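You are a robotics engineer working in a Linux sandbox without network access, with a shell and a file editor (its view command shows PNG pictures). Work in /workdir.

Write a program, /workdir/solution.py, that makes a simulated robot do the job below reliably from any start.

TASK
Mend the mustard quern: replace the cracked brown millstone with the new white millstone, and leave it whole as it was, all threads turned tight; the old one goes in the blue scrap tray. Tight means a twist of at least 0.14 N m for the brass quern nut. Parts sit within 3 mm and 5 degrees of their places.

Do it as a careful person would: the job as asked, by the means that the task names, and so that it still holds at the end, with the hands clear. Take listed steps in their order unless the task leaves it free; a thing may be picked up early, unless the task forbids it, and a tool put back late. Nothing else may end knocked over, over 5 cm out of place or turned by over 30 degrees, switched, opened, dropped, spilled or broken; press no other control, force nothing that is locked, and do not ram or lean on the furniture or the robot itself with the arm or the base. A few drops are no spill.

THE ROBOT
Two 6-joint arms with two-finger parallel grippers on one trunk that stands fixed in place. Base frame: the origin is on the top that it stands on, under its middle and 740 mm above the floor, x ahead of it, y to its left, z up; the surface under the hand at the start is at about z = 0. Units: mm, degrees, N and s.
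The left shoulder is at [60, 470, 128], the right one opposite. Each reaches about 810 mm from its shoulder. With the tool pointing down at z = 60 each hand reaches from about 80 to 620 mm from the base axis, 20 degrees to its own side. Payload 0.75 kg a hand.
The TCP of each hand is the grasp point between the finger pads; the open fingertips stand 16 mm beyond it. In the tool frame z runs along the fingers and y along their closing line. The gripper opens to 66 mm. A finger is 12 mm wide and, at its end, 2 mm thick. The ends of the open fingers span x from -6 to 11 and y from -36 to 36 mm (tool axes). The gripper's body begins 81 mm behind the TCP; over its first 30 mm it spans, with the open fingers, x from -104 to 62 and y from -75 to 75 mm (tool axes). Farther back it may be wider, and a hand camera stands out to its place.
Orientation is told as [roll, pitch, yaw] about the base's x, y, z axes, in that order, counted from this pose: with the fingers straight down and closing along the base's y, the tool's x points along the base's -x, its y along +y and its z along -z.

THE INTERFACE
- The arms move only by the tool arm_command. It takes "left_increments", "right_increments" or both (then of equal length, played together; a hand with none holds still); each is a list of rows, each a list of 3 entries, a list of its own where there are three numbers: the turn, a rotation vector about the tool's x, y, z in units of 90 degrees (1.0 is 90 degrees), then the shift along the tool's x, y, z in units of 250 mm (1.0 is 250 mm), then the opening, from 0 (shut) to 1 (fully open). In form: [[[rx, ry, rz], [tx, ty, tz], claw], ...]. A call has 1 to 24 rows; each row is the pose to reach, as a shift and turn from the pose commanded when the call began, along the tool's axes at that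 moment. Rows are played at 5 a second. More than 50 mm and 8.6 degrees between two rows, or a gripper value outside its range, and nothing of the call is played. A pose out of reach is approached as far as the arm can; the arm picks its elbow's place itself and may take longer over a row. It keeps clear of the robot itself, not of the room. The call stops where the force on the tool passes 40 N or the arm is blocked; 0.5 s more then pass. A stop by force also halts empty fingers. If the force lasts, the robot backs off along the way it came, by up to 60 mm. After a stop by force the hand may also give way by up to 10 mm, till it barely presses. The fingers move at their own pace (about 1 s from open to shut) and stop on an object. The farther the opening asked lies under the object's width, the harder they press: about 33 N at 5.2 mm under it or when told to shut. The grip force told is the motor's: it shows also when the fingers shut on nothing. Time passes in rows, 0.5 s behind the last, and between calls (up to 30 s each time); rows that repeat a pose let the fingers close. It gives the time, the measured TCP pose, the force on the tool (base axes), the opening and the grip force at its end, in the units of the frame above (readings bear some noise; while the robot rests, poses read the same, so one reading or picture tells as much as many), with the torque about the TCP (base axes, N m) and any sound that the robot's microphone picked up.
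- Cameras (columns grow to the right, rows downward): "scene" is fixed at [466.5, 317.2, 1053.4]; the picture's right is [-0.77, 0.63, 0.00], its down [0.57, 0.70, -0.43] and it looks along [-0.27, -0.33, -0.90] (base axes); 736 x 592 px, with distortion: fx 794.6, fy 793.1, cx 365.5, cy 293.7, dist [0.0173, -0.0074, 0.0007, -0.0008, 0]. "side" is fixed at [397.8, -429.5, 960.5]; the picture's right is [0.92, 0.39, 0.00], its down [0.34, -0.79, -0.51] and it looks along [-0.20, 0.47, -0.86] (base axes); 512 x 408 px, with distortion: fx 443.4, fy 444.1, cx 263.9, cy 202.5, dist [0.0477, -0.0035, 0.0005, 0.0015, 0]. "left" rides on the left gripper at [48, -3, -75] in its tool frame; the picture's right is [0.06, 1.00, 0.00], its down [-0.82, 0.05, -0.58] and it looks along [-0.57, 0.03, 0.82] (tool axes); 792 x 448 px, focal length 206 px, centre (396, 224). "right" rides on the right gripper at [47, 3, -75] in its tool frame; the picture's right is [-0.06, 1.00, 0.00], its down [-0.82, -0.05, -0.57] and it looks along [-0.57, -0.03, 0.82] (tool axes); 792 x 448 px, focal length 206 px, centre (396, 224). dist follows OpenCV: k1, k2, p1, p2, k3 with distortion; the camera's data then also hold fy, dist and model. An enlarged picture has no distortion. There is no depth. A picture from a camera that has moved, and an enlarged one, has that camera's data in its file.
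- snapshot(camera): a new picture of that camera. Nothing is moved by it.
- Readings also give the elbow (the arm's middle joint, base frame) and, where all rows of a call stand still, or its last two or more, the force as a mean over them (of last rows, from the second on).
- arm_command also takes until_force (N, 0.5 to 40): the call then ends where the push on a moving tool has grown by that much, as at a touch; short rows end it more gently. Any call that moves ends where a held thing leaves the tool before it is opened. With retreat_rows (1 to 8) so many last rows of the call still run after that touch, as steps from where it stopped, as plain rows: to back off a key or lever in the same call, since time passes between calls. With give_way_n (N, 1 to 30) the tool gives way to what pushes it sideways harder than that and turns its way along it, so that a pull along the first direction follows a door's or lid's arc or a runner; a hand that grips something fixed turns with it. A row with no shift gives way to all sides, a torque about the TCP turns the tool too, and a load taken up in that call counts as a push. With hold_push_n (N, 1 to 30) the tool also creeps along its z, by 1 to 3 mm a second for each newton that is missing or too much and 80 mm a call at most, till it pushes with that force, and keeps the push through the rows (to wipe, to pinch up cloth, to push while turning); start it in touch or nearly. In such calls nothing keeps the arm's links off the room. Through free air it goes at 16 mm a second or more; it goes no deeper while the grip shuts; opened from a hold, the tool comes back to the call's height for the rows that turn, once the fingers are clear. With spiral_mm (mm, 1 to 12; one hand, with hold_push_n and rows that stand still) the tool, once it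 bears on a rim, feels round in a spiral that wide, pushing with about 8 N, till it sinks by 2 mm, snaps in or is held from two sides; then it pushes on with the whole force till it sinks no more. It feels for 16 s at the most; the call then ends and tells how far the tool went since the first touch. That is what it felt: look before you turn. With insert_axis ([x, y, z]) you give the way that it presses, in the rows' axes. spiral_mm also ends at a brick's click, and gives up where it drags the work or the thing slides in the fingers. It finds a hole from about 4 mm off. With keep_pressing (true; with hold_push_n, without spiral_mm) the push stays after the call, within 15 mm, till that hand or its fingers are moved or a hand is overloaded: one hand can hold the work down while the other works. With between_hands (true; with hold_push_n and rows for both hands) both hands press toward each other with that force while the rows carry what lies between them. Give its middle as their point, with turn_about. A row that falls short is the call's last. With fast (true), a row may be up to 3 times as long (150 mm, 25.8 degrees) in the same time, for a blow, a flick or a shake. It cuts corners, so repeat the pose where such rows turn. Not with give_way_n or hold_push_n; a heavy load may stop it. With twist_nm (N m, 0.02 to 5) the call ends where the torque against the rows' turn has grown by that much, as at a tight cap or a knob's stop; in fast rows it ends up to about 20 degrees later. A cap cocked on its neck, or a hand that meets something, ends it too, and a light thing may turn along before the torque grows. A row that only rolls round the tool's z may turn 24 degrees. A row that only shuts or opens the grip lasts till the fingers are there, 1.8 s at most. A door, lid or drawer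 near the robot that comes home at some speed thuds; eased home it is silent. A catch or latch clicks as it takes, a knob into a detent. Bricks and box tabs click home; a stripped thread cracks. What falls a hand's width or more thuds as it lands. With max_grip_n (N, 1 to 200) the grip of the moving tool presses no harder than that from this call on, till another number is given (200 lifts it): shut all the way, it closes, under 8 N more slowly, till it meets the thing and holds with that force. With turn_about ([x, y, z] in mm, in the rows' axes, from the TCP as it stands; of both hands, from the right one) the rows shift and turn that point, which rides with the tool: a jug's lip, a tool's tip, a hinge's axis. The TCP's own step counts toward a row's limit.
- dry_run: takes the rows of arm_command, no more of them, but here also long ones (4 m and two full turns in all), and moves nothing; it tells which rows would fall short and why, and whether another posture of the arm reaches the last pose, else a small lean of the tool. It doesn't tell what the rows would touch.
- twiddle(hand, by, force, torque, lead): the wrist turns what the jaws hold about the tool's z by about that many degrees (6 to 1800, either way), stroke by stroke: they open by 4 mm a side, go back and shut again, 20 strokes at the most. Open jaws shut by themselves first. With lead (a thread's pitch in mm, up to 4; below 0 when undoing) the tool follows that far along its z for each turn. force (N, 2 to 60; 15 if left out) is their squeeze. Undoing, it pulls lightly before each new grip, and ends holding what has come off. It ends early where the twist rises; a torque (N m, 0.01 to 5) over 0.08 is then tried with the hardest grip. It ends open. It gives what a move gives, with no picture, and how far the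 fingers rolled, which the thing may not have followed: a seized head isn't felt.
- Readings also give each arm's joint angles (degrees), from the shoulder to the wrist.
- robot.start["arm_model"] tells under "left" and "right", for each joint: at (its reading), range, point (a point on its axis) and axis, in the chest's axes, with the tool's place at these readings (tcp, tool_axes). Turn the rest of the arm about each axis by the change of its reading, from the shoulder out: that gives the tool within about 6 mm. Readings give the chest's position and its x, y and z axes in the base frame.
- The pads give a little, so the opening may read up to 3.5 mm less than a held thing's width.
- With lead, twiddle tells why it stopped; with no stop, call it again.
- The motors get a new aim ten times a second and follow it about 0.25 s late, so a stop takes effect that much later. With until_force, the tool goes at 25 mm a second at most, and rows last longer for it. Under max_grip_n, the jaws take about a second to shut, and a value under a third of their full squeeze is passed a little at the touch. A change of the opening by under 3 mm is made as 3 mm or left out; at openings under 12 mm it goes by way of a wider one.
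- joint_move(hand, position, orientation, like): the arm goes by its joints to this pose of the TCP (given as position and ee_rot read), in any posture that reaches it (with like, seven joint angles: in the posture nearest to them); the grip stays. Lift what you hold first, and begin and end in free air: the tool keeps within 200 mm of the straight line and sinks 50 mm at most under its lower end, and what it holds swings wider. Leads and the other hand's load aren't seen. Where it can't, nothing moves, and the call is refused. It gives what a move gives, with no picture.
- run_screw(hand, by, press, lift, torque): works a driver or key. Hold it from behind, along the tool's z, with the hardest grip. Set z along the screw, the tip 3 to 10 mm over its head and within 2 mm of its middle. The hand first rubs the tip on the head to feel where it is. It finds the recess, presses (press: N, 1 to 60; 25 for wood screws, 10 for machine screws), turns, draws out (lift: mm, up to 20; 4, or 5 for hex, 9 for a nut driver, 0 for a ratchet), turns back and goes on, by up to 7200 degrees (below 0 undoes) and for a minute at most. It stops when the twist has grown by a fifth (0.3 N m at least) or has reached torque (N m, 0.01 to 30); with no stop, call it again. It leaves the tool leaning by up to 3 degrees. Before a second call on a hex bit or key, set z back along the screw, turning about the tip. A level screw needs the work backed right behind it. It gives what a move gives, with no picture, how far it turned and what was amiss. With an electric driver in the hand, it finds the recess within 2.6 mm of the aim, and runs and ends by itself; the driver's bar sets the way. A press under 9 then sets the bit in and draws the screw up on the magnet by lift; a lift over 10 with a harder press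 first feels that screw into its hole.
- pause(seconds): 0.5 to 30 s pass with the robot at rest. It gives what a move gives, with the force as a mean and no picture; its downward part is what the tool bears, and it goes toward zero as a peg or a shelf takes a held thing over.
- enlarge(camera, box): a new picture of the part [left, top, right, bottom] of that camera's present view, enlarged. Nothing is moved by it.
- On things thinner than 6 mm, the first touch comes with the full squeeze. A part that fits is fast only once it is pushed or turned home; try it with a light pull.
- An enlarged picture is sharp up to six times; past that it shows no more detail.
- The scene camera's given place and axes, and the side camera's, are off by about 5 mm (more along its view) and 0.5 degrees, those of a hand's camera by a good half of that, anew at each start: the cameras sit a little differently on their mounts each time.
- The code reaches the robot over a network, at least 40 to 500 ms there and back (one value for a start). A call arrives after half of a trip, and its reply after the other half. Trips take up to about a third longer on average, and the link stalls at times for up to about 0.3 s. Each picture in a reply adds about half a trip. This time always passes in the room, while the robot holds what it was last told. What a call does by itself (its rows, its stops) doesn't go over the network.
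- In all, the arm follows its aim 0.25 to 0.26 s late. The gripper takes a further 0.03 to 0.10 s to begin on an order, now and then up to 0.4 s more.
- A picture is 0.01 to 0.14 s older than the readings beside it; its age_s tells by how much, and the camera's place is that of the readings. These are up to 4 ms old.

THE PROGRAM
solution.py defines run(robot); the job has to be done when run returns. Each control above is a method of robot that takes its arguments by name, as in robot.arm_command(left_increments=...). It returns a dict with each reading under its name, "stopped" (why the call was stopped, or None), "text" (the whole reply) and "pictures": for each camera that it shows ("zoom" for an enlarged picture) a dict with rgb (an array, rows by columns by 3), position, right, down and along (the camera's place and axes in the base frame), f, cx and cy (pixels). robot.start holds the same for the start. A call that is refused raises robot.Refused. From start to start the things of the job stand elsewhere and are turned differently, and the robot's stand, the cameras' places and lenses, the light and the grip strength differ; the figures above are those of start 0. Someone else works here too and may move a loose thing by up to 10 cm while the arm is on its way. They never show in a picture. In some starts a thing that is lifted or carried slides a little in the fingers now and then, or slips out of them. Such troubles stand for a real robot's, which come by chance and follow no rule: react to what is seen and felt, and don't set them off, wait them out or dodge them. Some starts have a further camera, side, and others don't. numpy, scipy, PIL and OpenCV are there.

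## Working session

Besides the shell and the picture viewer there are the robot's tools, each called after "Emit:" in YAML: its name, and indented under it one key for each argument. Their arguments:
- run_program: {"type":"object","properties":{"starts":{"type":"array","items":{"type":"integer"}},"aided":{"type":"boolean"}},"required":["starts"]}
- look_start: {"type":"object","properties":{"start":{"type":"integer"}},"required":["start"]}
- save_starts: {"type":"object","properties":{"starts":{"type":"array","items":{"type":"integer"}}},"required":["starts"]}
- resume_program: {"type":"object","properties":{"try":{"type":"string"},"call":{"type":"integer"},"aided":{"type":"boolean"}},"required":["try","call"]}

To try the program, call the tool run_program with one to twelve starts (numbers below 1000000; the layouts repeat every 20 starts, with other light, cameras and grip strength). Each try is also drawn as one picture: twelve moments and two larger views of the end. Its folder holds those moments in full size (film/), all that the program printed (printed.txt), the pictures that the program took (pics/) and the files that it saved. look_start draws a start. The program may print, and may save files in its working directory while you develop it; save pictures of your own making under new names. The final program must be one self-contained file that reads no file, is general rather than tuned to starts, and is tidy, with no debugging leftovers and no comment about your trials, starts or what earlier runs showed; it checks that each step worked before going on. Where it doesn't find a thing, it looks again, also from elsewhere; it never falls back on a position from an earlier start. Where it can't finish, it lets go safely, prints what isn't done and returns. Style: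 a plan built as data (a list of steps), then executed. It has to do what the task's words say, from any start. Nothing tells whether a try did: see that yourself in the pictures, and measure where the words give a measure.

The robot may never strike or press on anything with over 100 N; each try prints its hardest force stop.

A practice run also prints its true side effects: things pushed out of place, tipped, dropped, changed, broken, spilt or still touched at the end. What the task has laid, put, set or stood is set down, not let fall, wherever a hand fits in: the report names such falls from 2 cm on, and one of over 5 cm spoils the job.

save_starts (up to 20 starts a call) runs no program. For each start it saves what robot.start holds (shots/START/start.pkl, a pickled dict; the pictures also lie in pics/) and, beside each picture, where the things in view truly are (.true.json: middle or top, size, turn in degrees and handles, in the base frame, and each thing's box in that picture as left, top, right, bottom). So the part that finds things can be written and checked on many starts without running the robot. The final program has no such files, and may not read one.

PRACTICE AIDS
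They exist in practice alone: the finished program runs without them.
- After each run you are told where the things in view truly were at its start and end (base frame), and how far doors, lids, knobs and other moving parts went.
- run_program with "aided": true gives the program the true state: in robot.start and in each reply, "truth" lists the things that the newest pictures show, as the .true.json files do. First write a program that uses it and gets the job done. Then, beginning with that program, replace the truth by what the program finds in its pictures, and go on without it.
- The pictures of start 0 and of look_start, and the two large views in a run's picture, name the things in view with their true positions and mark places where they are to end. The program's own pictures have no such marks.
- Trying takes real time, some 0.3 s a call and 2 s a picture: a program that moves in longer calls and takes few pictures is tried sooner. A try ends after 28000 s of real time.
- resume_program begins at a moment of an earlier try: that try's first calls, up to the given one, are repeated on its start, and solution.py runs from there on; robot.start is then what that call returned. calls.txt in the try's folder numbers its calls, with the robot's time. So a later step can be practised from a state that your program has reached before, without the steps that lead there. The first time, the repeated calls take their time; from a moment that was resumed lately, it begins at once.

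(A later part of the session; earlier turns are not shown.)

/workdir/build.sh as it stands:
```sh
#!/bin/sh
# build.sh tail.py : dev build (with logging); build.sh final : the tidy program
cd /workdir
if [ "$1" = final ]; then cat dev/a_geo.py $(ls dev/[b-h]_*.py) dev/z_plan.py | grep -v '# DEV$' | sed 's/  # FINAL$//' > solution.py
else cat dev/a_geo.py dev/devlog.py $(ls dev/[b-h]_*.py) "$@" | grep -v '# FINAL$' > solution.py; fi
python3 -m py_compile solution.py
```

```bash
cd /workdir; sed -n 330,610p dev/h_job.py
```

```text
                + 8 * np.maximum(0, stretch - 530))
        for index in np.argsort(np.where(room > 20, cost, np.inf))[:int((room > 20).sum())]:
            near = [entry for entry in takers if norm(spots[index] - entry[1].chain.shoulder) < entry[1].chain.reach + 60]
            if not near or norm(spots[index] - arm.chain.shoulder) > arm.chain.reach + 60:
                continue
            found = [(self.ease(arm, part, frame, hold), frame) for frame in (upright(spots[index], yaw) for yaw in range(0, 360, 30))]
            for ease, frame in sorted((entry for entry in found if entry[0] is not None), key=lambda entry: -entry[0]):
                if ease > 10 and any(self.ease(taker, part, frame, other) is not None for _, taker, other in near):
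                    log('  spot chosen', frame[:3, 3], room[index], ease)  # DEV
                    if self.set_down(arm, frame):
                        return self.examine(arm, part)
                    self.bare[1][norm(self.bare[0] - frame[:3, 3], axis=1) < 90] = 0
                    raise Trouble(f"the spot for the {part.name} is taken")
        raise Trouble(f"there is no free spot for the {part.name}")

    def bring(self, part, goals):
        """Get a part into a hand that can take it to one of the goals. Returns the arm and that goal."""
        for _ in range(3):
            arm = self.holder(part) or self.pick(part, goals)
            best = self.best(arm, part, goals, [inverse(arm.in_hand)])
            if best:
                return arm, best[1]
            self.lay_aside(arm, goals)
        raise Trouble(f"no hand can take the {part.name} to its place")

    def seats_of(self, part):
        """The frames in which a part sits on the quern as it should."""
        yaw = self.seats.get(part.shape, 0.0)
        return [upright([*self.quern[:2, 3], part.seat], yaw + extra)
                for extra in np.arange(0, 360, 45 if part.shape is NUT else part.period or 360)]

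    # ---- the nut

    def swing(self, arm, height):
        """The widest range of yaws through which a hand can roll over the spindle."""
        place, posts = [*self.quern[:2, 3], height], self.posts(self.quern)
        middle = bearing(self.quern[:3, 3] - arm.chain.shoulder)
        runs, run = [], []
        for yaw in middle + np.arange(-150, 151, 10):
            angles = arm.posture(pointing_down(place, yaw))
            run = run + [yaw] if angles is not None and self.room.clearance(arm, angles, posts) > 14 else []
            runs.append(run)
        run = max(runs, key=len)
        if len(run) < 7:
            return None
        spare = max(0, run[-1] - run[0] - 220) / 2
        return run[0] + spare, run[-1] - spare

    def turner(self):
        """The arm that turns the nut best, and its range of yaws."""
        found = [(self.swing(arm, SPINDLE + self.HOVER + 20), arm) for arm in self.arms]
        found = [(norm(self.quern[:3, 3] - arm.chain.shoulder), arm, *yaws) for yaws, arm in found if yaws]
        if not found:
            raise Trouble("no hand can turn the nut")
        return min(found, key=lambda entry: entry[0])[1:]

    def come_over_nut(self, arm, nut, yaw):
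        arm.claw = self.TURNING / arm.OPENING
        self.go(arm, pointing_down(nut.place + 45 * Z, yaw))
        arm.look()

    def stroke(self, arm, nut, start, end, **options):
        """Grip the nut and turn it from one yaw to another. Returns False where the twist stopped that."""
        arm.settle(pointing_down(nut.place + 20 * Z, start), 1.3, 2)
        before = arm.angles[5]
        through = arm.roll(end - start, 0, **options)
        if abs(arm.width - nut.width) > 4:
            arm.grip(self.TURNING)
            raise Trouble("the fingers missed the nut")
        nut.frame[2, 3] = np.clip(nut.place[2] + PITCH * (before - arm.angles[5]) / 360, nut.seat, THREAD)
        return through

    def comes_off(self, arm, slack=0.0):
        """Pull lightly at the gripped nut; if the thread holds it, ease off again."""
        home, height = arm.sent, arm.tool[2, 3]
        arm.play([moved(home, (8 + slack) * Z)] * 2)
        tell(arm, 'pulled'); truth(self.robot, only='nut wheel')  # DEV
        if arm.tool[2, 3] > height + 3:
            return True
        arm.play([moved(home, slack * Z)])
        return False

    def nip_up(self, arm, friction):
        """Turn the gripped nut on in small steps till the twist is reached. Returns the highest twist felt."""
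        felt = []
        while len(felt) < 12 and max(felt, default=0) < TWIST:
            arm.play([arm.sent @ pose(axes=turn(3 * Z))] * 5)
            felt.append(arm.torque[2] - friction)
        log('  nip', friction, np.array(felt)); truth(self.robot, only='nut wheel')  # DEV
        return max(felt)

    # ---- the steps of the plan

    def look_over(self):
        """Map the table and find the quern, the new stone, the tray and the leaflet."""
        for arm in self.arms:
            self.rest(arm)
        self.scene = scene = self.picture()
        width, height = (int(size) // 2 for size in scene.size)
        for left in (0, width):
            for top in (0, height):
                self.table.add(self.picture(box=[left, top, left + width, top + height]))
        found = [find_leaflet(scene, *zone) for zone in (([-350, -400], [-80, 400]), ([330, -400], [750, 400]))]
        self.room.leaflets = [frame for frame, fit in found if fit >= np.clip(max(fit for _, fit in found), 0.35, 0.6)]
        bare, points, _ = plan_view(scene, colour_maps(scene)["table"], 0, *REACH, 4.0)
        room = 4 * cv2.distanceTransform(np.pad(bare > 0.5, 1).astype(np.uint8), cv2.DIST_L2, 5)[1:-1, 1:-1]
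        self.bare = points[::5, ::5].reshape(-1, 3), room[::5, ::5].ravel()
        wheel = self.parts["wheel"]
        wheel.foot = wheel.seat
        for name in ("wheel", "new stone", "tray"):
            self.parts[name].frame = self.spot(self.parts[name], scene)
        if wheel.frame is None:
            self.search(wheel)
        self.quern = upright(wheel.place * [1, 1, 0])
        for name in ("nut", "wheel", "cover", "old stone"):
            part = self.parts[name]
            part.frame, part.foot, part.mounted = moved(self.quern, part.seat * Z), part.seat, True
        for name in ("new stone", "tray"):
            if self.parts[name].frame is None:
                self.search(self.parts[name])

    def measure_quern(self):
        """Calibrate the working arm and measure the spindle's place and the wheel's turn from two sides."""
        arm, first, last = self.turner()
        nut, wheel, cover = (self.parts[name] for name in ("nut", "wheel", "cover"))
        inward = unit((arm.chain.shoulder - self.quern[:3, 3]) * [1, 1, 0])
        views = []
        for back, height, yaw in ((130, 240, (first + last) / 2), (0, 215, last), (0, 190, (first + last) / 2), (0, 185, first)):
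            self.go(arm, pointing_down(self.quern[:3, 3] + back * inward + height * Z, yaw))
            views.append(arm.look())
        if arm.calibration.sightings < 3:
            raise Trouble("the hand camera cannot make out the table")
        top, share = fit_outline(NUT, nut.frame, views[1:], [5, 5, 1, 0, 0, 0], reach=7)
        place = [*top[:2, 3], wheel.seat]
        frame = upright(place, self.wheel_turn(arm, views[-1], place, None))
        frame, other = fit_outline(WHEEL, frame, views[1:], [1, 1, 1, 0, 0, 4], [(NUT, top)])
        log('  quern', top[:3, 3], share, frame[:3, 3], bearing(frame[:3, 0]), other, first, last)  # DEV
        if min(share, other) < 0.55:
            raise Trouble("the quern does not look as it should")
        self.quern, self.seats[WHEEL] = upright([*top[:2, 3], 0]), bearing(frame[:3, 0])
        for part in self.standing():
            if part.mounted:
                part.frame = moved(self.quern, part.seat * Z)
        wheel.frame = frame

    def undo(self, nut):
        """Unscrew the nut stroke by stroke, till a light pull lifts it."""
        if not nut.mounted:
            return
        arm, first, last = self.turner()
        self.come_over_nut(arm, nut, first)
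        for _ in range(int(3600 / (last - first))):
            self.stroke(arm, nut, first, last)
            in_hand = inverse(arm.tool) @ nut.frame
            if self.comes_off(arm):
                nut.frame = arm.tool @ in_hand
                return self.lift(arm, nut)
            arm.roll(first - last, self.TURNING)
        raise Trouble("the nut does not come off")

    def take_off(self, part):
        """Take a part off the quern and lay it on the table."""
        arm = self.holder(part)
        if arm or part.mounted:
            self.lay_aside(arm or self.pick(part, self.seats_of(part)), self.seats_of(part))

    def scrap(self, stone):
        """Take the old stone off and set it in the tray."""
        tray = self.parts["tray"]

        def places():
            return [upright([*tray.place[:2], TRAY.FLOOR], yaw) for yaw in range(0, 360, 30)]

        if stone.mounted:
            self.approach(stone, places())
            self.seats[STONE] = bearing(stone.frame[:3, 0])
        for _ in range(4):
            self.glance()
            arm, _ = self.bring(stone, places())
            self.glance()
            arm, goal = self.bring(stone, places())
            if self.set_down(arm, goal, "blue"):
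                return
            self.search(tray)
        raise Trouble("the stone does not go into the tray")

    def aim(self, arm, seat):
        """Hold a part just over its guide on the spindle. Returns the tool's pose for any height of the part."""
        part = arm.part

        def tool_at(height):
            return moved(seat, (height - part.seat) * Z) @ inverse(arm.in_hand)

        self.go(arm, tool_at(SPINDLE + 13))
        self.measure_in_hand(arm)
        arm.settle(tool_at(part.entry + 4), 0.6, 6, step=14)
        self.check_grip(arm)
        tell(arm, 'over'); truth(self.robot)  # DEV
        return tool_at

    def enter(self, arm, tool_at, bottom, inside):
        """Lower the held part toward a height; while it stays above the height that shows it inside, rub it round."""
        part = arm.part
        for radius in (0, 3, 5):
            if radius:
                arm.spiral(tool_at(part.entry - 4), radius)
            arm.move(tool_at(bottom), learn=False)
            self.check_grip(arm)
            tell(arm, 'entered %.1f' % (arm.tool @ arm.in_hand)[2, 3]); truth(self.robot)  # DEV
            if (arm.tool @ arm.in_hand)[2, 3] < inside:
                return True
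        return False

    def mount(self, part):
        """Slide a part down the spindle onto its seat."""
        arm, seat = self.bring(part, self.seats_of(part))
        tool_at = self.aim(arm, seat)
        if not self.enter(arm, tool_at, part.entry - 8, part.entry - 3):
            arm.move(tool_at(SPINDLE + 13), learn=False)
            raise Trouble(f"the {part.name} did not go on")
        arm.move(tool_at(part.seat + 5), step=10)
        arm.move(tool_at(part.seat - 2), learn=False)
        self.check_grip(arm)
        part.foot = part.seat
        self.let_go(arm, True)
        self.examine(arm, part)

    def start_nut(self, nut):
        """Press the nut on the spindle's tip and turn it till the thread holds it."""
        arm, seat = self.bring(nut, self.seats_of(nut))
        yaws = self.swing(arm, SPINDLE + 35)
        if yaws is None:
            raise Trouble("the hand has no room to turn the nut")
        first, last = yaws
        tool_at = self.aim(arm, upright(seat[:3, 3], last - bearing(-arm.in_hand[0, :3])))
        self.enter(arm, tool_at, THREAD - 4, (THREAD + SPINDLE) / 2)
        arm.roll(first - last, 0, 15, twist_nm=0.2)
        self.check_grip(arm)
        if self.comes_off(arm, 3):
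            raise Trouble("the thread did not take the nut")
        arm.grip(self.TURNING)
        nut.frame = moved(self.quern, (THREAD - PITCH * (last - first) / 360) * Z)
        arm.part, nut.foot, nut.mounted = None, nut.seat, True

    def tighten(self, nut):
        """Run the nut down and turn it tight."""
        arm, first, last = self.turner()
        self.come_over_nut(arm, nut, last)
        wound, running = arm.angles[5], []
        for _ in range(int(3600 / (last - first))):
            through = self.stroke(arm, nut, last, first, pace=12, twist_nm=0.12)
            tell(arm, 'stroke'); truth(self.robot, only='nut wheel')  # DEV
            if through:
                running.append(arm.torque[2])
            elif self.nip_up(arm, np.clip(np.median(running or [0.05]), 0, 0.12)) > 0.8 * TWIST:
                break
            arm.roll(arm.angles[5] - wound, self.TURNING)
        else:
            raise Trouble("the nut does not get tight")
        arm.grip(self.TURNING)
        arm.move(moved(arm.tool, self.HOVER * Z), step=18)
        log('  nut height', nut.place)  # DEV
        frame, share = fit_outline(NUT, moved(self.quern, nut.seat * Z), [arm.look()], [0.5, 0.5, 6, 0, 0, 0], reach=7)
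        log('  nut seen', frame[:3, 3], share)  # DEV

    def withdraw(self):
        for arm in self.arms:
            self.rest(arm)

    def give_up(self):
        """Put down what is held, on a free spot or else where it is, and take the hands away."""
        for arm in self.arms:
            with suppress(Exception):
                if arm.part:
                    self.lay_aside(arm, [])
            with suppress(Exception):
                if arm.part:
                    arm.move(moved(arm.tool, -(arm.tool @ arm.in_hand)[2, 3] * Z), step=5, learn=False, until_force=20)
                    self.let_go(arm)
            with suppress(Exception):
                self.rest(arm)
```

```bash
cd /workdir; cat lg.sh ev.py sv.py dev/viz.py; ls runs/022_start11 | head -30; ls runs/022_start11 | wc -l; nproc; free -g
```

```text
#!/bin/sh
# lg.sh run [from-pattern] : compact log
sed -n "/${2:-.}/,\$p" runs/$1/log.txt | grep -Ev "${3:-settle|look (left|right) news|  view|TRUTH|route}" | sed 's/  */ /g' | cut -c1-${W:-190}
import sys,re,json,glob,numpy as np
# ev.py RUN... : slides, stops, troubles, moved things
for d in sys.argv[1:]:
    print('=====',d); step='';prev=None;last={}
    for l in open(f'/workdir/runs/{d}/log.txt'):
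        l=l.rstrip()
        if l.startswith('#####'): step=l[6:];prev=None
        if l.startswith('gripped'): prev=None
        m=re.match(r'\s+held (\S+) z (\S+) true-est \[(.*?)\] tilt (\d+) (\d+) w (\S+)',l)
        if 'in hand' in l:
            v=np.array(re.search(r'\[(.*?)\]',l).group(1).split(),float)
            if last.get('s')==step and abs(v-last['v']).max()>2.5: print('  ',step[:28],'| in hand',last['v'],'->',v)
            last=dict(s=step,v=v);prev=None
        if m:
            v=np.array(m.group(3).split(),float);t=int(m.group(4))
            if prev is not None and (abs(v-prev[0]).max()>3.5 or abs(t-prev[1])>4): print('  ',step[:28],'| t',m.group(1),'z',m.group(2),'slide',v-prev[0],'tilt',prev[1],'->',t,'w',prev[2],m.group(6))
            prev=v,t,m.group(6)
        if 'STOP' in l and 'torque grew' not in l: print('  ',step[:28],'|',re.sub(r'\s+',' ',l)[:170])
        if '!!!' in l or 'FAILED' in l or 'nip' in l: print('  ',step[:28],'|',l[:150])
import sys
for f in ('a_geo','b_table','c_shapes','viz'): exec(open(f'/workdir/dev/{f}.py').read())
# sv.py run cols n[:x0,y0,x1,y1[:mag]] ...  -> /tmp/m.png
ims=[]
for a in sys.argv[3:]:
    a=a.split(':');v=load_view(sys.argv[1],int(a[0]));im=draw(v,[])
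    if len(a)>1 and a[1]: x0,y0,x1,y1=map(int,a[1].split(','));im=im[y0:y1,x0:x1]
    if len(a)>2: im=cv2.resize(im,None,fx=float(a[2]),fy=float(a[2]),interpolation=cv2.INTER_CUBIC)
    im=np.ascontiguousarray(im);cv2.putText(im,a[0],(3,14),0,.5,(0,255,255));ims.append(im)
cv2.imwrite('/tmp/m.png',grid(ims,int(sys.argv[2])))
def draw(view,things,mag=1,crop=None):
    im=np.ascontiguousarray((255*(np.clip(view.rgb,0,255)/255)**.8).astype(np.uint8)[...,::-1])
    im=cv2.resize(im,None,fx=mag,fy=mag,interpolation=cv2.INTER_CUBIC);allp=[]
    for i,(sh,fr) in enumerate(things):
        p=EdgeProbe(view,sh,fr,[t for j,t in enumerate(things) if j!=i],2)
        if p.count:
            allp.append(p.pixels)
            for x in p.pixels: cv2.circle(im,tuple(((x+.5)*mag*16-8).astype(int)),16,[(255,255,0),(255,0,255),(0,255,0),(0,0,255)][i%4],-1,cv2.LINE_AA,4)
    if crop and allp:
        a=np.vstack(allp);c=((a.min(0)+a.max(0))/2*mag).astype(int)
        im=np.pad(im,((crop,crop),(crop,crop),(0,0)))[c[1]+crop//2:c[1]+crop//2+crop,c[0]+crop//2:c[0]+crop//2+crop]
    return im
def grid(ims,cols):
    ims=list(ims)
    h=max(i.shape[0] for i in ims);w=max(i.shape[1] for i in ims)
    ims=[np.pad(i,((0,h-i.shape[0]),(0,w-i.shape[1]),(0,0))) for i in ims]
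    while len(ims)%cols: ims.append(ims[0]*0)
    return np.vstack([np.hstack(ims[i:i+cols]) for i in range(0,len(ims),cols)])
def refine_dims(shape,data):
    """data: list of (view,frame,others): per outline group solve radial and axial change"""
    G={}
    for v,fr,oth in data:
        p=EdgeProbe(v,shape,fr,oth,3)
        if not p.count: continue
        off,w,near=p.pulls(np.zeros(6),1.2)
        rad=unit((p.points-fr[:3,3])-np.outer((p.points-fr[:3,3])@fr[:3,2],fr[:3,2]))
        J=np.c_[(p.jacobian[:,:3]*rad).sum(1),p.jacobian[:,:3]@fr[:3,2]]
        for g in set(p.group): k=p.group==g;G.setdefault(g,[]).append(np.c_[J[k],off[k],w[k],near[k]])
    for g in sorted(G):
        A=np.vstack(G[g]);w=np.sqrt(A[:,3]);x=np.linalg.solve((A[:,:2]*w[:,None]).T@(A[:,:2]*w[:,None])+np.eye(2)*.3,(A[:,:2]*w[:,None]).T@(A[:,2]*w))
        print('   ',g,len(A),'dr,dz',x.round(1),'near %.2f w %.2f'%(A[:,4].mean(),A[:,3].mean()))
np.set_printoptions(precision=2,suppress=True,linewidth=200)
def load_view(d,i):
    import pickle
    p=pickle.load(open(f'{d}/view{i:03d}.pkl','rb'));f=p['frame']
    v=View(dict(rgb=cv2.imdecode(p['png'],1),position=f[:3,3],right=f[:3,0],down=f[:3,1],along=f[:3,2],f=p['focal'][0],fy=p['focal'][1],cx=p['centre'][0]+.5,cy=p['centre'][1]+.5,dist=p['dist']))
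    v.clear=cv2.imdecode(p['clear'],0).astype(np.float32);return v
calls.txt
film
film.png
log.txt
map_609a5cf8.npy
map_f7ebd61a.npy
pics
printed.txt
solution.py
state_1.pkl
state_2.pkl
state_3.pkl
state_4.pkl
state_5.pkl
state_6.pkl
state_7.pkl
state_8.pkl
state_9.pkl
state_c206.pkl
state_c214.pkl
state_c222.pkl
state_c230.pkl
view001.pkl
view002.pkl
view003.pkl
view004.pkl
view005.pkl
view006.pkl
view007.pkl
view008.pkl
75
2
               total        used        free      shared  buff/cache   available
Mem:               3           0           3           0           0           3
Swap:              0           0           0
```

```bash
cd /workdir; ./build.sh final; wc solution.py; grep -n "log(\|truth\|tell(" solution.py | head; python3 -m pyflakes solution.py 2>&1 | head
```

```text
 1699  9987 82760 solution.py
150:    logs = np.log(rgb + 6.0)
197:        light = np.log(view.rgb @ np.float32([0.3, 0.45, 0.25]) + 5)
854:        light = np.log((rgb[..., 1] + 6) / (colour[1] + 6))
python3.13: No module named pyflakes
```

Emit:
run_program:
  starts: [47]

```text
start 47: the program ran to its end; ended at 594 s after 292 calls; force stops 0; side effects: none; picture: runs/023_start47/film.png
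truly, at the start (base frame, mm): new white millstone middle [167.0, -207.0, 21.0], turned -41.0 degrees; yellow stone cover middle [132.0, 30.0, 73.0], turned 90.0 degrees; red hand wheel middle [132.0, 31.0, 122.0], turned 90.0 degrees; brass quern nut middle [132.0, 30.0, 133.0], turned 90.0 degrees; cracked brown millstone middle [132.0, 30.0, 69.0], turned 90.0 degrees; quern scrap top [72.0, 237.0, 4.0], turned 101.0 degrees; blue scrap tray middle [72.0, 237.0, 15.0], turned 101.0 degrees
truly, at the end (base frame, mm): new white millstone middle [132.0, 29.0, 69.0], turned -83.0 degrees; yellow stone cover middle [133.0, 30.0, 73.0], turned 90.0 degrees; red hand wheel middle [132.0, 30.0, 122.0], turned 90.0 degrees; brass quern nut middle [132.0, 30.0, 133.0], turned -98.0 degrees; cracked brown millstone middle [72.0, 236.0, 25.0], turned 31.0 degrees; quern scrap top [72.0, 237.0, 4.0], turned 101.0 degrees; blue scrap tray middle [72.0, 237.0, 15.0], turned 101.0 degrees
The quern is mended.
```

```bash
cd /workdir; cp solution.py dev/fallback_v1.py.txt; ./lg.sh 022_start18 "white millstone on" 'look (left|right) news|  view|TRUTH' | head -90
```

```text
##### put the white millstone on
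 route 0 0 (0, 0, 0) 12.0
 spot white millstone [282. 150. 0.] 0.81
 examine white millstone [282.03 149.82 -0.28] -26.18 0.99
 settle 289.1 [ 0.8 -0.99 -4.86] [-0.34 0.15 -0.08] F [-2.4 -4.5 0. ] b [-0.02 -0.59 -0.37 0.11 -0.36 0.17]
 settle 290.7 [-1. 0.39 -6.14] [-0.32 0.05 -0.13] F [3.1 6.3 1.3] b [-0.09 -0.83 -0.46 0.19 -0.17 0.05]
 reach white millstone [281.88 149.84 -0.36] 0.97
 settle 292.9 [-0.67 0.12 -0.8 ] [ 0.19 -0.07 -0.06] F [-1.4 -1.5 -0.4] b [-0.13 -0.69 -0.82 0.18 0.16 0.06]
 reach white millstone [282.09 149.7 -0.3 ] 0.99
gripped 294.6 tool [281.57 148.73 45.55] w 26.7 32.8 F [2.6 4.8 4. ] [-0.19, -0.04, 0.1] 
 held 296.7 z 9 true-est [-4. 3. 0.] tilt 1 2 w 26.4
 in hand white millstone [18.81 0.42 42.03] [-0.71 0.55 0. ] 0.97
 route 1 1 (0, 0, 0) 12.0
 held 299.4 z 1 true-est [-4. 5. 0.] tilt 1 4 w 25.7
 STOP 299.4 tool [280.74 126.37 46.61] w 25.7 32.7 F [ -5.4 -10.8 -2.1] [0.05, -0.2, -0.1] stopped in row 8 (right hand): the force on the tool passed its limit at 40 N (the readings are fro
!!! TROUBLE the right arm was stopped on its way 
== STATE c161 call 161
 route 1 1 (0, 0, 0) 12.0
 held 301.7 z 1 true-est [-4. 6. 1.] tilt 2 6 w 25.7
 STOP 301.7 tool [280.08 115.74 47.1 ] w 25.7 33.1 F [ -5.1 -10. -1.4] [0.08, -0.14, -0.09] stopped in row 8 (right hand): the force on the tool passed its limit at 40 N (the readings are fr
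!!! TROUBLE the right arm was stopped on its way 
== STATE c163 call 163
 route 2 1 (0, 0, 0) 12.0
 held 304.2 z 4 true-est [-4. 7. -1.] tilt 4 10 w 25.7
 STOP 304.2 tool [284.19 98.15 49.49] w 25.7 32.7 F [-3.9 -9.3 -0.9] [0.03, -0.21, -0.12] stopped in row 9 (right hand): the force on the tool passed its limit at 40 N (the readings are from
!!! TROUBLE the right arm was stopped on its way 
== STATE c165 call 165
 route 2 1 (0, 0, 0) 12.0
 held 306.6 z 7 true-est [-5. 7. -1.] tilt 6 13 w 25.7
 STOP 306.6 tool [283.95 83.69 51.79] w 25.7 33.0 F [-4.6 -9.1 1.6] [-0.07, -0.26, -0.16] stopped in row 9 (right hand): the force on the tool passed its limit at 40 N (the readings are from
!!! TROUBLE the right arm was stopped on its way 
== STATE c167 call 167
 spot brass nut [ 369.62 -317.62 0. ] 0.3
 spot hand wheel [ 430.6 -379.82 0. ] 0.73
 spot cover [ 10.02 -141.13 0. ] 0.99
 spot cracked millstone [ 146.98 -259.24 4. ] 0.97
 spot scrap tray [ 146. -260. 0.] 0.68
 spot chosen [150. 60. 0.] 33.77 24.22
 route 2 0 (0, 0, 0) 12.0
 held 310.3 z 7 true-est [-6. 6. -1.] tilt 6 10 w 25.7
 STOP 310.3 tool [238.74 76.24 51.98] w 25.7 33.3 F [-4.9 -9.2 1.1] [0.17, -0.12, -0.08] stopped in row 12 (right hand): the force on the tool passed its limit at 40 N (the readings are from
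 held 312.4 z 6 true-est [-6. 6. -2.] tilt 5 9 w 25.7
letting go 312.4 tool [243.4 79.85 51.58] w 25.7 33.2 F [2.6 5.2 2.2] [-0.05, -0.28, -0.05] stops so far: 5, the hardest at 40 N
 held 313.8 z 6 true-est [-9. 7. -6.] tilt 0 9 w 47.9
 resync [6.7 3.02 9.49] [ 0.83 -0.47 -0.94]
 route 0 0 (0, 0, 0) 12.0
```

```bash
cd /workdir; ./lg.sh 022_start12 "white millstone on" 'look (left|right) news|  view|TRUTH' | head -70
```

```text
##### put the white millstone on
 route 0 0 (0, 0, 0) 12.0
 route 0 0 (0, 0, 0) 12.0
 spot white millstone [ 70. -246. 0.] 0.8
 examine white millstone [ 70.58 -247.91 -0.15] 3.45 0.98
 route 0 0 (0, 0, 0) 12.0
 spot white millstone [ 68.58 -245.91 0. ] 0.81
 examine white millstone [ 70.49 -247.94 -0.07] 3.57 0.99
 route 0 0 (0, 0, 0) 12.0
 spot white millstone [ 68.49 -245.94 0. ] 0.81
 examine white millstone [ 70.51 -247.93 -0.18] 3.6 0.98
 settle 292.1 [-0.45 -1.1 0.34] [-0.06 -0.05 0.24] F [ 0. 0.5 -1.3] b [ 0.1 0.47 -0.42 0.16 -0.51 0.35]
 reach white millstone [ 70.62 -247.84 -0.26] 0.98
 settle 294.6 [-0.17 -0.05 -0.54] [-0.04 0.07 -0.12] F [ 0.1 1.7 -2.2] b [ 0.11 0.42 -0.44 0.12 -0.47 0.32]
 reach white millstone [ 70.37 -247.42 -0.1 ] 0.97
gripped 296.3 tool [ 70.3 -246.19 43.7 ] w 27.7 33.4 F [ 0.8 3.6 -0.5] [-0.12, 0.23, -0.05] 
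 held 298.4 z 22 true-est [0. 2. 1.] tilt 1 1 w 27.7
 in hand white millstone [ 1.76 -0.31 43.93] [-0.88 -0.25 -0. ] 0.98
 route 1 1 (0, 0, 0) 12.0
 held 304.4 z 138 true-est [-1. 4. -2.] tilt 1 1 w 27.7
 held 305.4 z 138 true-est [-1. 4. -2.] tilt 1 1 w 27.7
 in hand white millstone [ 1.81 -0.47 43.85] [-0.62 -0.13 -0. ] 0.99
 held 307.9 z 127 true-est [0. 3. 1.] tilt 1 1 w 27.7
 settle 307.9 [ 0.31 0.51 -12.98] [-1.18 0.52 -0.1 ] F [ 1.3 4.7 -4.5] b [-0.01 -0.9 -0.86 0.09 -0.1 0.12]
 held 309.8 z 134 true-est [0. 3. 1.] tilt 1 1 w 27.7
 settle 309.8 [-0.71 1.65 -6.13] [-0.57 0.2 0.19] F [ 1.8 5.9 -3.6] b [-0.06 -1.33 -0.71 0.06 -0.12 0.16]
 held 311.4 z 141 true-est [-0. 2. 0.] tilt 0 0 w 27.7
 settle 311.4 [-1.18 -1.03 0.51] [-0.16 0.1 -0.01] F [ 1.1 2.6 -4.3] b [-0.1 -1.24 -0.82 0.03 -0.2 0.11]
 held 313.0 z 140 true-est [-1. 3. 1.] tilt 0 0 w 27.7
 settle 313.0 [ 0.94 -1.63 -0.19] [-0.3 0.06 -0.01] F [-1.1 -5. -8.6] b [-0.03 -1.19 -0.92 0.04 -0.3 0.17]
 held 314.4 z 140 true-est [0. 3. 1.] tilt 0 0 w 27.7
 settle 314.4 [-0.08 -0.03 -0.49] [ 0.01 0. -0.01] F [-1. -4. -7.4] b [-0.04 -1.16 -1.01 0.04 -0.23 0.17]
over 314.4 tool [182.46 29.4 183.36] w 27.7 33.2 F [-1. -4. -7.4] [0.14, -0.09, 0.04] 
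 held 316.2 z 134 true-est [0. 3. 1.] tilt 1 1 w 27.7
entered 133.9 316.2 tool [182.66 30.7 177.78] w 27.7 32.8 F [1.5 5.5 0. ] [-0.2, 0.03, 0.03] 
 held 321.7 z 131 true-est [-1. 3. 1.] tilt 1 0 w 27.7
 held 323.3 z 129 true-est [-0. 3. 1.] tilt 0 0 w 27.7
entered 129.0 323.3 tool [183.17 29.68 172.86] w 27.7 33.1 F [-1.4 -3.7 -7.1] [0.16, -0.07, -0.01] 
 held 325.7 z 99 true-est [-0. 2. -1.] tilt 1 1 w 27.7
 STOP 325.7 tool [182.99 28.42 142.43] w 27.7 33.0 F [ 2.4 5.5 -11. ] [0.15, -0.08, -0.05] stopped in row 9 (right hand): the force on the tool passed its limit at 46 N (the readings are fro
 held 327.9 z 77 true-est [-1. 0. 0.] tilt 1 3 w 27.7
letting go 327.9 tool [183.62 31.21 120.44] w 27.7 33.5 F [ -3.7 -12.3 -7.3] [0.1, -0.08, -0.01] stops so far: 1, the hardest at 46 N
 held 329.2 z 81 true-est [ -1. -5. -33.] tilt 0 4 w 47.6
 resync [ 0.99 0.13 34. ] [ 4.16 -1.15 -0.28]
 examine white millstone [181.97 27.85 47.95] -24.51 0.98
== STATE 8 call 175
##### put the cover back
 route 0 0 (0, 0, 0) 12.0
 route 0 0 (0, 0, 0) 12.0
 spot cover [ 6.68 258.59 0. ] 0.85
 examine cover [ 10.64 258.52 0.02] -29.92 0.97
 settle 349.5 [-0.34 1.26 -0.44] [ 0.41 -0.13 -0.25] F [-0.1 -1.4 -1.2] b [ 0.22 0.04 -0.51 -0.24 -0.34 0.16]
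 reach cover [ 10.66 258.51 0.14] 0.98
 settle 351.8 [-0.41 -0.25 -0.79] [ 0.21 -0.05 0.19] F [ 0.6 -1.1 -1.5] b [ 0.26 -0.13 -0.46 -0.24 -0.34 0.29]
 reach cover [ 10.57 258.86 0.25] 0.99
gripped 357.9 tool [ 9.02 256.08 71.77] w 24.2 0.1 F [1.5 1. 2.8] [-0.02, 0.25, -0.03] stops so far: 1, the hardest at 46 N
 held 359.9 z 25 true-est [ 1. 2. -1.] tilt 0 0 w 24.2
 in hand cover [ 3.23 -0.26 71.59] [ 0.96 -0.38 -0. ] 0.99
 route 1 2 (60, 0, 0) 12.0
 held 366.5 z 139 true-est [ 1. 2. -1.] tilt 1 1 w 24.2
 held 367.6 z 139 true-est [ 1. 2. -0.] tilt 0 1 w 24.2
 in hand cover [ 3.33 -0.24 71.74] [ 1.09 0. -0. ] 0.98
 held 370.8 z 74 true-est [1. 2. 0.] tilt 0 0 w 24.2
 settle 370.8 [ 0.67 -0.7 -4.05] [ 0.03 0.18 -0.01] F [ 1.3 -4.1 -0.8] b [ 0.19 -0.77 -0.8 -0.16 -0.08 0.19]
 held 372.4 z 77 true-est [ 0. 1. -1.] tilt 0 0 w 24.2
 settle 372.4 [ 0.03 0.6 -1.19] [ 0.43 -0.03 0.03] F [-1. 1.6 -1.6] b [ 0.21 -0.87 -0.76 -0.23 -0.23 0.23]
 held 373.9 z 77 true-est [ 0. 2. -0.] tilt 0 0 w 24.2
 settle 373.9 [-0.09 -0.21 -1.42] [ 0.13 -0.02 -0.09] F [ 1.3 -5.3 -0.1] b [ 0.23 -0.95 -0.77 -0.25 -0.19 0.21]
 held 375.3 z 77 true-est [1. 2. 0.] tilt 0 0 w 24.2
 settle 375.3 [-0.38 0.09 -1.02] [ 0.13 -0.02 -0.09] F [-0.9 -0.4 -2.3] b [ 0.27 -0.99 -0.81 -0.28 -0.17 0.21]
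```

```bash
cd /workdir; head -c 1500 runs/022_start12/calls.txt; echo; wc runs/022_start12/calls.txt; ls runs/022_start12/pics | head; ls runs/023_start47 runs/023_start47/film; cat runs/023_start47/printed.txt
```

```text
1 4.0 s arm_command
2 9.4 s arm_command
3 9.6 s snapshot
4 9.7 s enlarge
5 10.1 s enlarge
6 10.5 s enlarge
7 10.9 s enlarge
8 18.0 s arm_command
9 18.1 s snapshot
10 24.3 s arm_command
11 25.6 s arm_command
12 25.7 s snapshot
13 32.2 s arm_command
14 33.4 s arm_command
15 33.5 s snapshot
16 39.5 s arm_command
17 40.7 s arm_command
18 40.8 s snapshot
19 43.7 s arm_command
20 43.8 s snapshot
21 46.5 s arm_command
22 49.7 s arm_command
23 50.7 s arm_command
24 51.6 s arm_command
25 54.6 s arm_command
26 56.0 s arm_command
27 59.4 s arm_command
28 60.4 s arm_command
29 61.2 s arm_command
30 64.4 s arm_command
31 65.9 s arm_command
32 69.2 s arm_command
33 70.3 s arm_command
34 71.1 s arm_command
35 74.3 s arm_command
36 75.8 s arm_command
37 77.2 s arm_command
38 80.6 s arm_command
39 81.7 s arm_command
40 82.5 s arm_command
41 85.7 s arm_command
42 87.3 s arm_command
43 90.5 s arm_command
44 91.5 s arm_command
45 92.4 s arm_command
46 95.6 s arm_command
47 97.0 s arm_command
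48 100.5 s arm_command
49 101.6 s arm_command
50 102.4 s arm_command
51 105.6 s arm_command
52 107.0 s arm_command
53 108.6 s arm_command
54 111.8 s arm_command
55 112.8 s arm_command
56 113.6 s arm_command
57 116.8 s arm_command
58 118.3 s arm_command
59 121.5 s arm_command
60 122.5 s arm_command
61 123.4 s arm_command
62 126.7 s arm_command
63 128.1 s arm_command
64 131.4 s arm_command
65 132.4 s arm_command
66 133.3 s arm_command
67 136.5 s arm_command
68 138.0 s arm_command
69 141.2 s arm_command
70 142.
 289 1156 6566 runs/022_start12/calls.txt
000_left.json
000_left.png
000_right.json
000_right.png
000_scene.json
000_scene.png
000_side.json
000_side.png
004_scene.json
004_scene.png
runs/023_start47:
calls.txt
film
film.png
pics
printed.txt
solution.py

runs/023_start47/film:
00_0s.png
01_23s.png
02_62s.png
03_85s.png
04_113s.png
05_148s.png
06_200s.png
07_246s.png
08_287s.png
09_363s.png
10_510s.png
11_594s.png
The quern is mended.
```

View /workdir/runs/022_start11/film.png

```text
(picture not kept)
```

```bash
cd /workdir; grep -E "TRUTH|#####|letting|gripped|spot chosen|examine hand" runs/022_start11/log.txt | sed -n '/hand wheel off/,$p' | sed -E 's/.*(WHL [^|]*).*/\1/' | cut -c1-150 | uniq | head -70
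```

```text
##### take the hand wheel off
  examine hand wheel [277.79 -80.97  89.03] -90.65 0.78
gripped 182.2 tool [277.18 -81.22 124.64] w 29.4 29.1 F [-0.8 -2.4 -0.7] [0.02, -0.05, -0.02] 
WHL 268,-81,122 y-90 t0 
  spot chosen [ 430. -240.    0.] 24.51 35.27
letting go 197.3 tool [ 430.31 -242.02   35.33] w 29.4 28.4 F [ 0.3 -0.1 -1.8] [-0.03, -0.02, 0.05] 
WHL 421,-241,32 y-90 t0 
  examine hand wheel [ 430.47 -240.83   -0.84] -90.13 0.88
WHL 421,-241,32 y-90 t0 
##### take the cover off
gripped 218.4 tool [279.37 -78.86 107.78] w 26.3 0.1 F [-1.3 -0.7 -0.8] [0.07, -0.06, -0.01] 
WHL 421,-241,32 y-90 t0 
  spot chosen [ 390. -400.    0.] 52.74 43.54
letting go 236.8 tool [ 392.52 -400.01   73.4 ] w 26.3 0.1 F [-2.4 -0.6 -0.7] [0.05, -0.17, -0.01] 
WHL 421,-241,32 y-90 t0 
##### put the cracked millstone in the scrap tray
gripped 258.1 tool [278.87 -78.8   91.45] w 26.6 28.9 F [ 0.5  2.  -0.4] [0.05, -0.03, 0.01] 
WHL 421,-241,32 y-90 t0 
letting go 273.0 tool [ 239.45 -238.78   54.11] w 25.8 28.4 F [1.3 0.4 0.7] [0.09, 0.27, 0.0] 
WHL 421,-241,32 y-90 t0 
##### put the white millstone on
gripped 300.4 tool [222.35 218.79  45.63] w 26.6 29.2 F [-0.7  0.8  0.9] [-0.08, 0.07, 0.01] 
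WHL 421,-241,32 y-90 t0 
letting go 334.6 tool [278.58 -81.77  95.14] w 25.8 28.8 F [ 0.4  0.3 -7.4] [-0.03, -0.09, -0.02] 
WHL 421,-241,32 y-90 t0 
##### put the cover back
gripped 362.8 tool [ 392.86 -400.96   71.73] w 24.9 0.1 F [2.9 0.1 1.5] [0.17, 0.17, 0.0] 
WHL 421,-241,32 y-90 t0 
letting go 385.8 tool [278.96 -79.17 107.06] w 25.2 0.1 F [-0.1 -0.4 -1.7] [0.18, -0.1, -0.01] 
WHL 421,-241,32 y-90 t0 
##### put the hand wheel back
  examine hand wheel [ 414.92 -117.06    0.26] -113.2 0.39
WHL 416,-161,34 y-97 t36 
  examine hand wheel [ 414.98 -116.15    0.26] 67.18 0.37
WHL 416,-161,34 y-97 t36 
  examine hand wheel [ 415.18 -116.83    0.24] 63.78 0.36
WHL 416,-161,34 y-97 t36 
  examine hand wheel [ 414.82 -116.15    0.3 ] 67.45 0.38
WHL 416,-161,34 y-97 t36 
```

```bash
cd /workdir; python3 - <<'E'
import json,glob
print(open('shots/0/pics/000_scene.true.json').read()[:2500] if glob.glob('shots/0/pics/000_scene.true.json') else glob.glob('shots/0/**',recursive=True))
E
```

```text
{"time_s": 0.0, "things": [{"name": "new white millstone", "centre": [147.0, -279.0, 21.0], "size": [100.0, 100.0, 42.0], "yaw": 156.0, "tilt": 0, "foot_top_z": [0.0, 42.0], "box": [240, 165, 307, 228]}, {"name": "yellow stone cover", "centre": [182.0, -70.0, 73.0], "size": [109.0, 109.0, 76.0], "yaw": 90.0, "tilt": 0, "foot_top_z": [35.0, 111.0], "box": [301, 249, 380, 333]}, {"name": "red hand wheel", "centre": [182.0, -69.0, 122.0], "size": [112.0, 110.0, 64.0], "yaw": 90.0, "tilt": 0, "foot_top_z": [90.0, 154.0], "box": [299, 234, 381, 307]}, {"name": "brass quern nut", "centre": [182.0, -70.0, 133.0], "size": [28.0, 28.0, 14.0], "yaw": 90.0, "tilt": 0, "foot_top_z": [126.0, 140.0], "box": [329, 255, 351, 277]}, {"name": "quern scrap", "top": [233.0, 105.0, 4.0], "size": [154.0,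 134.0], "yaw": 60.0}]}
```

```bash
cd /workdir; grep -l "slipped" runs/*/log.txt; for f in $(grep -l "slipped" runs/*/log.txt); do grep -B12 -A6 "slipped" $f | grep -v "look \|view\|settle" | cut -c1-220 | head -30; done
```

```text
runs/021_start4/log.txt
  in hand hand wheel [-2.37  0.   34.36] [-0.85 -0.09  0.  ] 0.91
  spot brass nut [ 253.59 -235.56    0.  ] 0.31
  spot white millstone [  0. -32.   0.] 0.11
  spot scrap tray [248. 146.   0.] 0.95
  spot chosen [ 370. -180.    0.] 58.18 43.27
  route 0 0 (0, 0, 40) 12.0
  in hand hand wheel [-2.45  0.05 34.34] [0.35 0.39 0.  ] 0.88
  surface table 1.0
  STOP 231.1 tool [ 370.2  -181.76   53.71] w 0.0 23.6 F [ 0.6 -0.2  1.2] [-0.06, 0.07, 0.02] stopped in row 6 (right hand): the held thing left the tool; the commanded pose is now the measured one stopped in row 6 (righ
!!! TROUBLE the hand wheel slipped out of the fingers 
  TRUTH NEW 35,-167,21 y101 t0 | COV 182,-70,73 y90 t0 | WHL 365,-182,32 y90 t1 | NUT 247,-251,7 y-98 t0 | OLD 182,-70,69 y90 t0 |
== STATE c100 call 100
  TRUTH NEW 35,-167,21 y101 t0 | COV 182,-70,73 y90 t0 | WHL 365,-182,32 y90 t1 | NUT 247,-251,7 y-98 t0 | OLD 182,-70,69 y90 t0 |
== STATE 5 call 100
##### take the cover off
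  route 3 2 (0, 0, 0) 12.0
```

```bash
cd /workdir; python3 ev.py 021_start{1,2,3,4,5,6} 022_start{7,8,9,10,11,12,13,14,15,16,17,18} 2>&1 | grep -E "=====|slide|in hand" | cut -c1-150
```

```text
===== 021_start1
   put the cracked millstone in | in hand [ 1.58 -0.66 45.31] -> [ 2.06 -0.55 50.12]
===== 021_start2
===== 021_start3
===== 021_start4
===== 021_start5
===== 021_start6
===== 022_start7
===== 022_start8
===== 022_start9
   start the nut on its thread | t 525.2 z 136 slide [0. 0. 0.] tilt 5 -> 0 w 25.1 25.1
===== 022_start10
===== 022_start11
   put the cracked millstone in | in hand [ 0.53 -0.5  45.32] -> [ 1.29 -0.55 50.65]
===== 022_start12
   put the white millstone on | t 329.2 z 81 slide [  0.  -5. -33.] tilt 1 -> 0 w 27.7 47.6
===== 022_start13
   start the nut on its thread | t 560.4 z 138 slide [-1. -1.  2.] tilt 2 -> 13 w 24.8 25.1
   start the nut on its thread | t 581.4 z 138 slide [-2. -2. -1.] tilt 17 -> 0 w 25.1 36.0
===== 022_start14
===== 022_start15
===== 022_start16
===== 022_start17
   start the nut on its thread | t 527.8 z 134 slide [ 0. -5.  0.] tilt 0 -> 0 w 24.9 36.0
===== 022_start18
   put the white millstone on | t 313.8 z 6 slide [-3.  1. -4.] tilt 5 -> 0 w 25.7 47.9
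```

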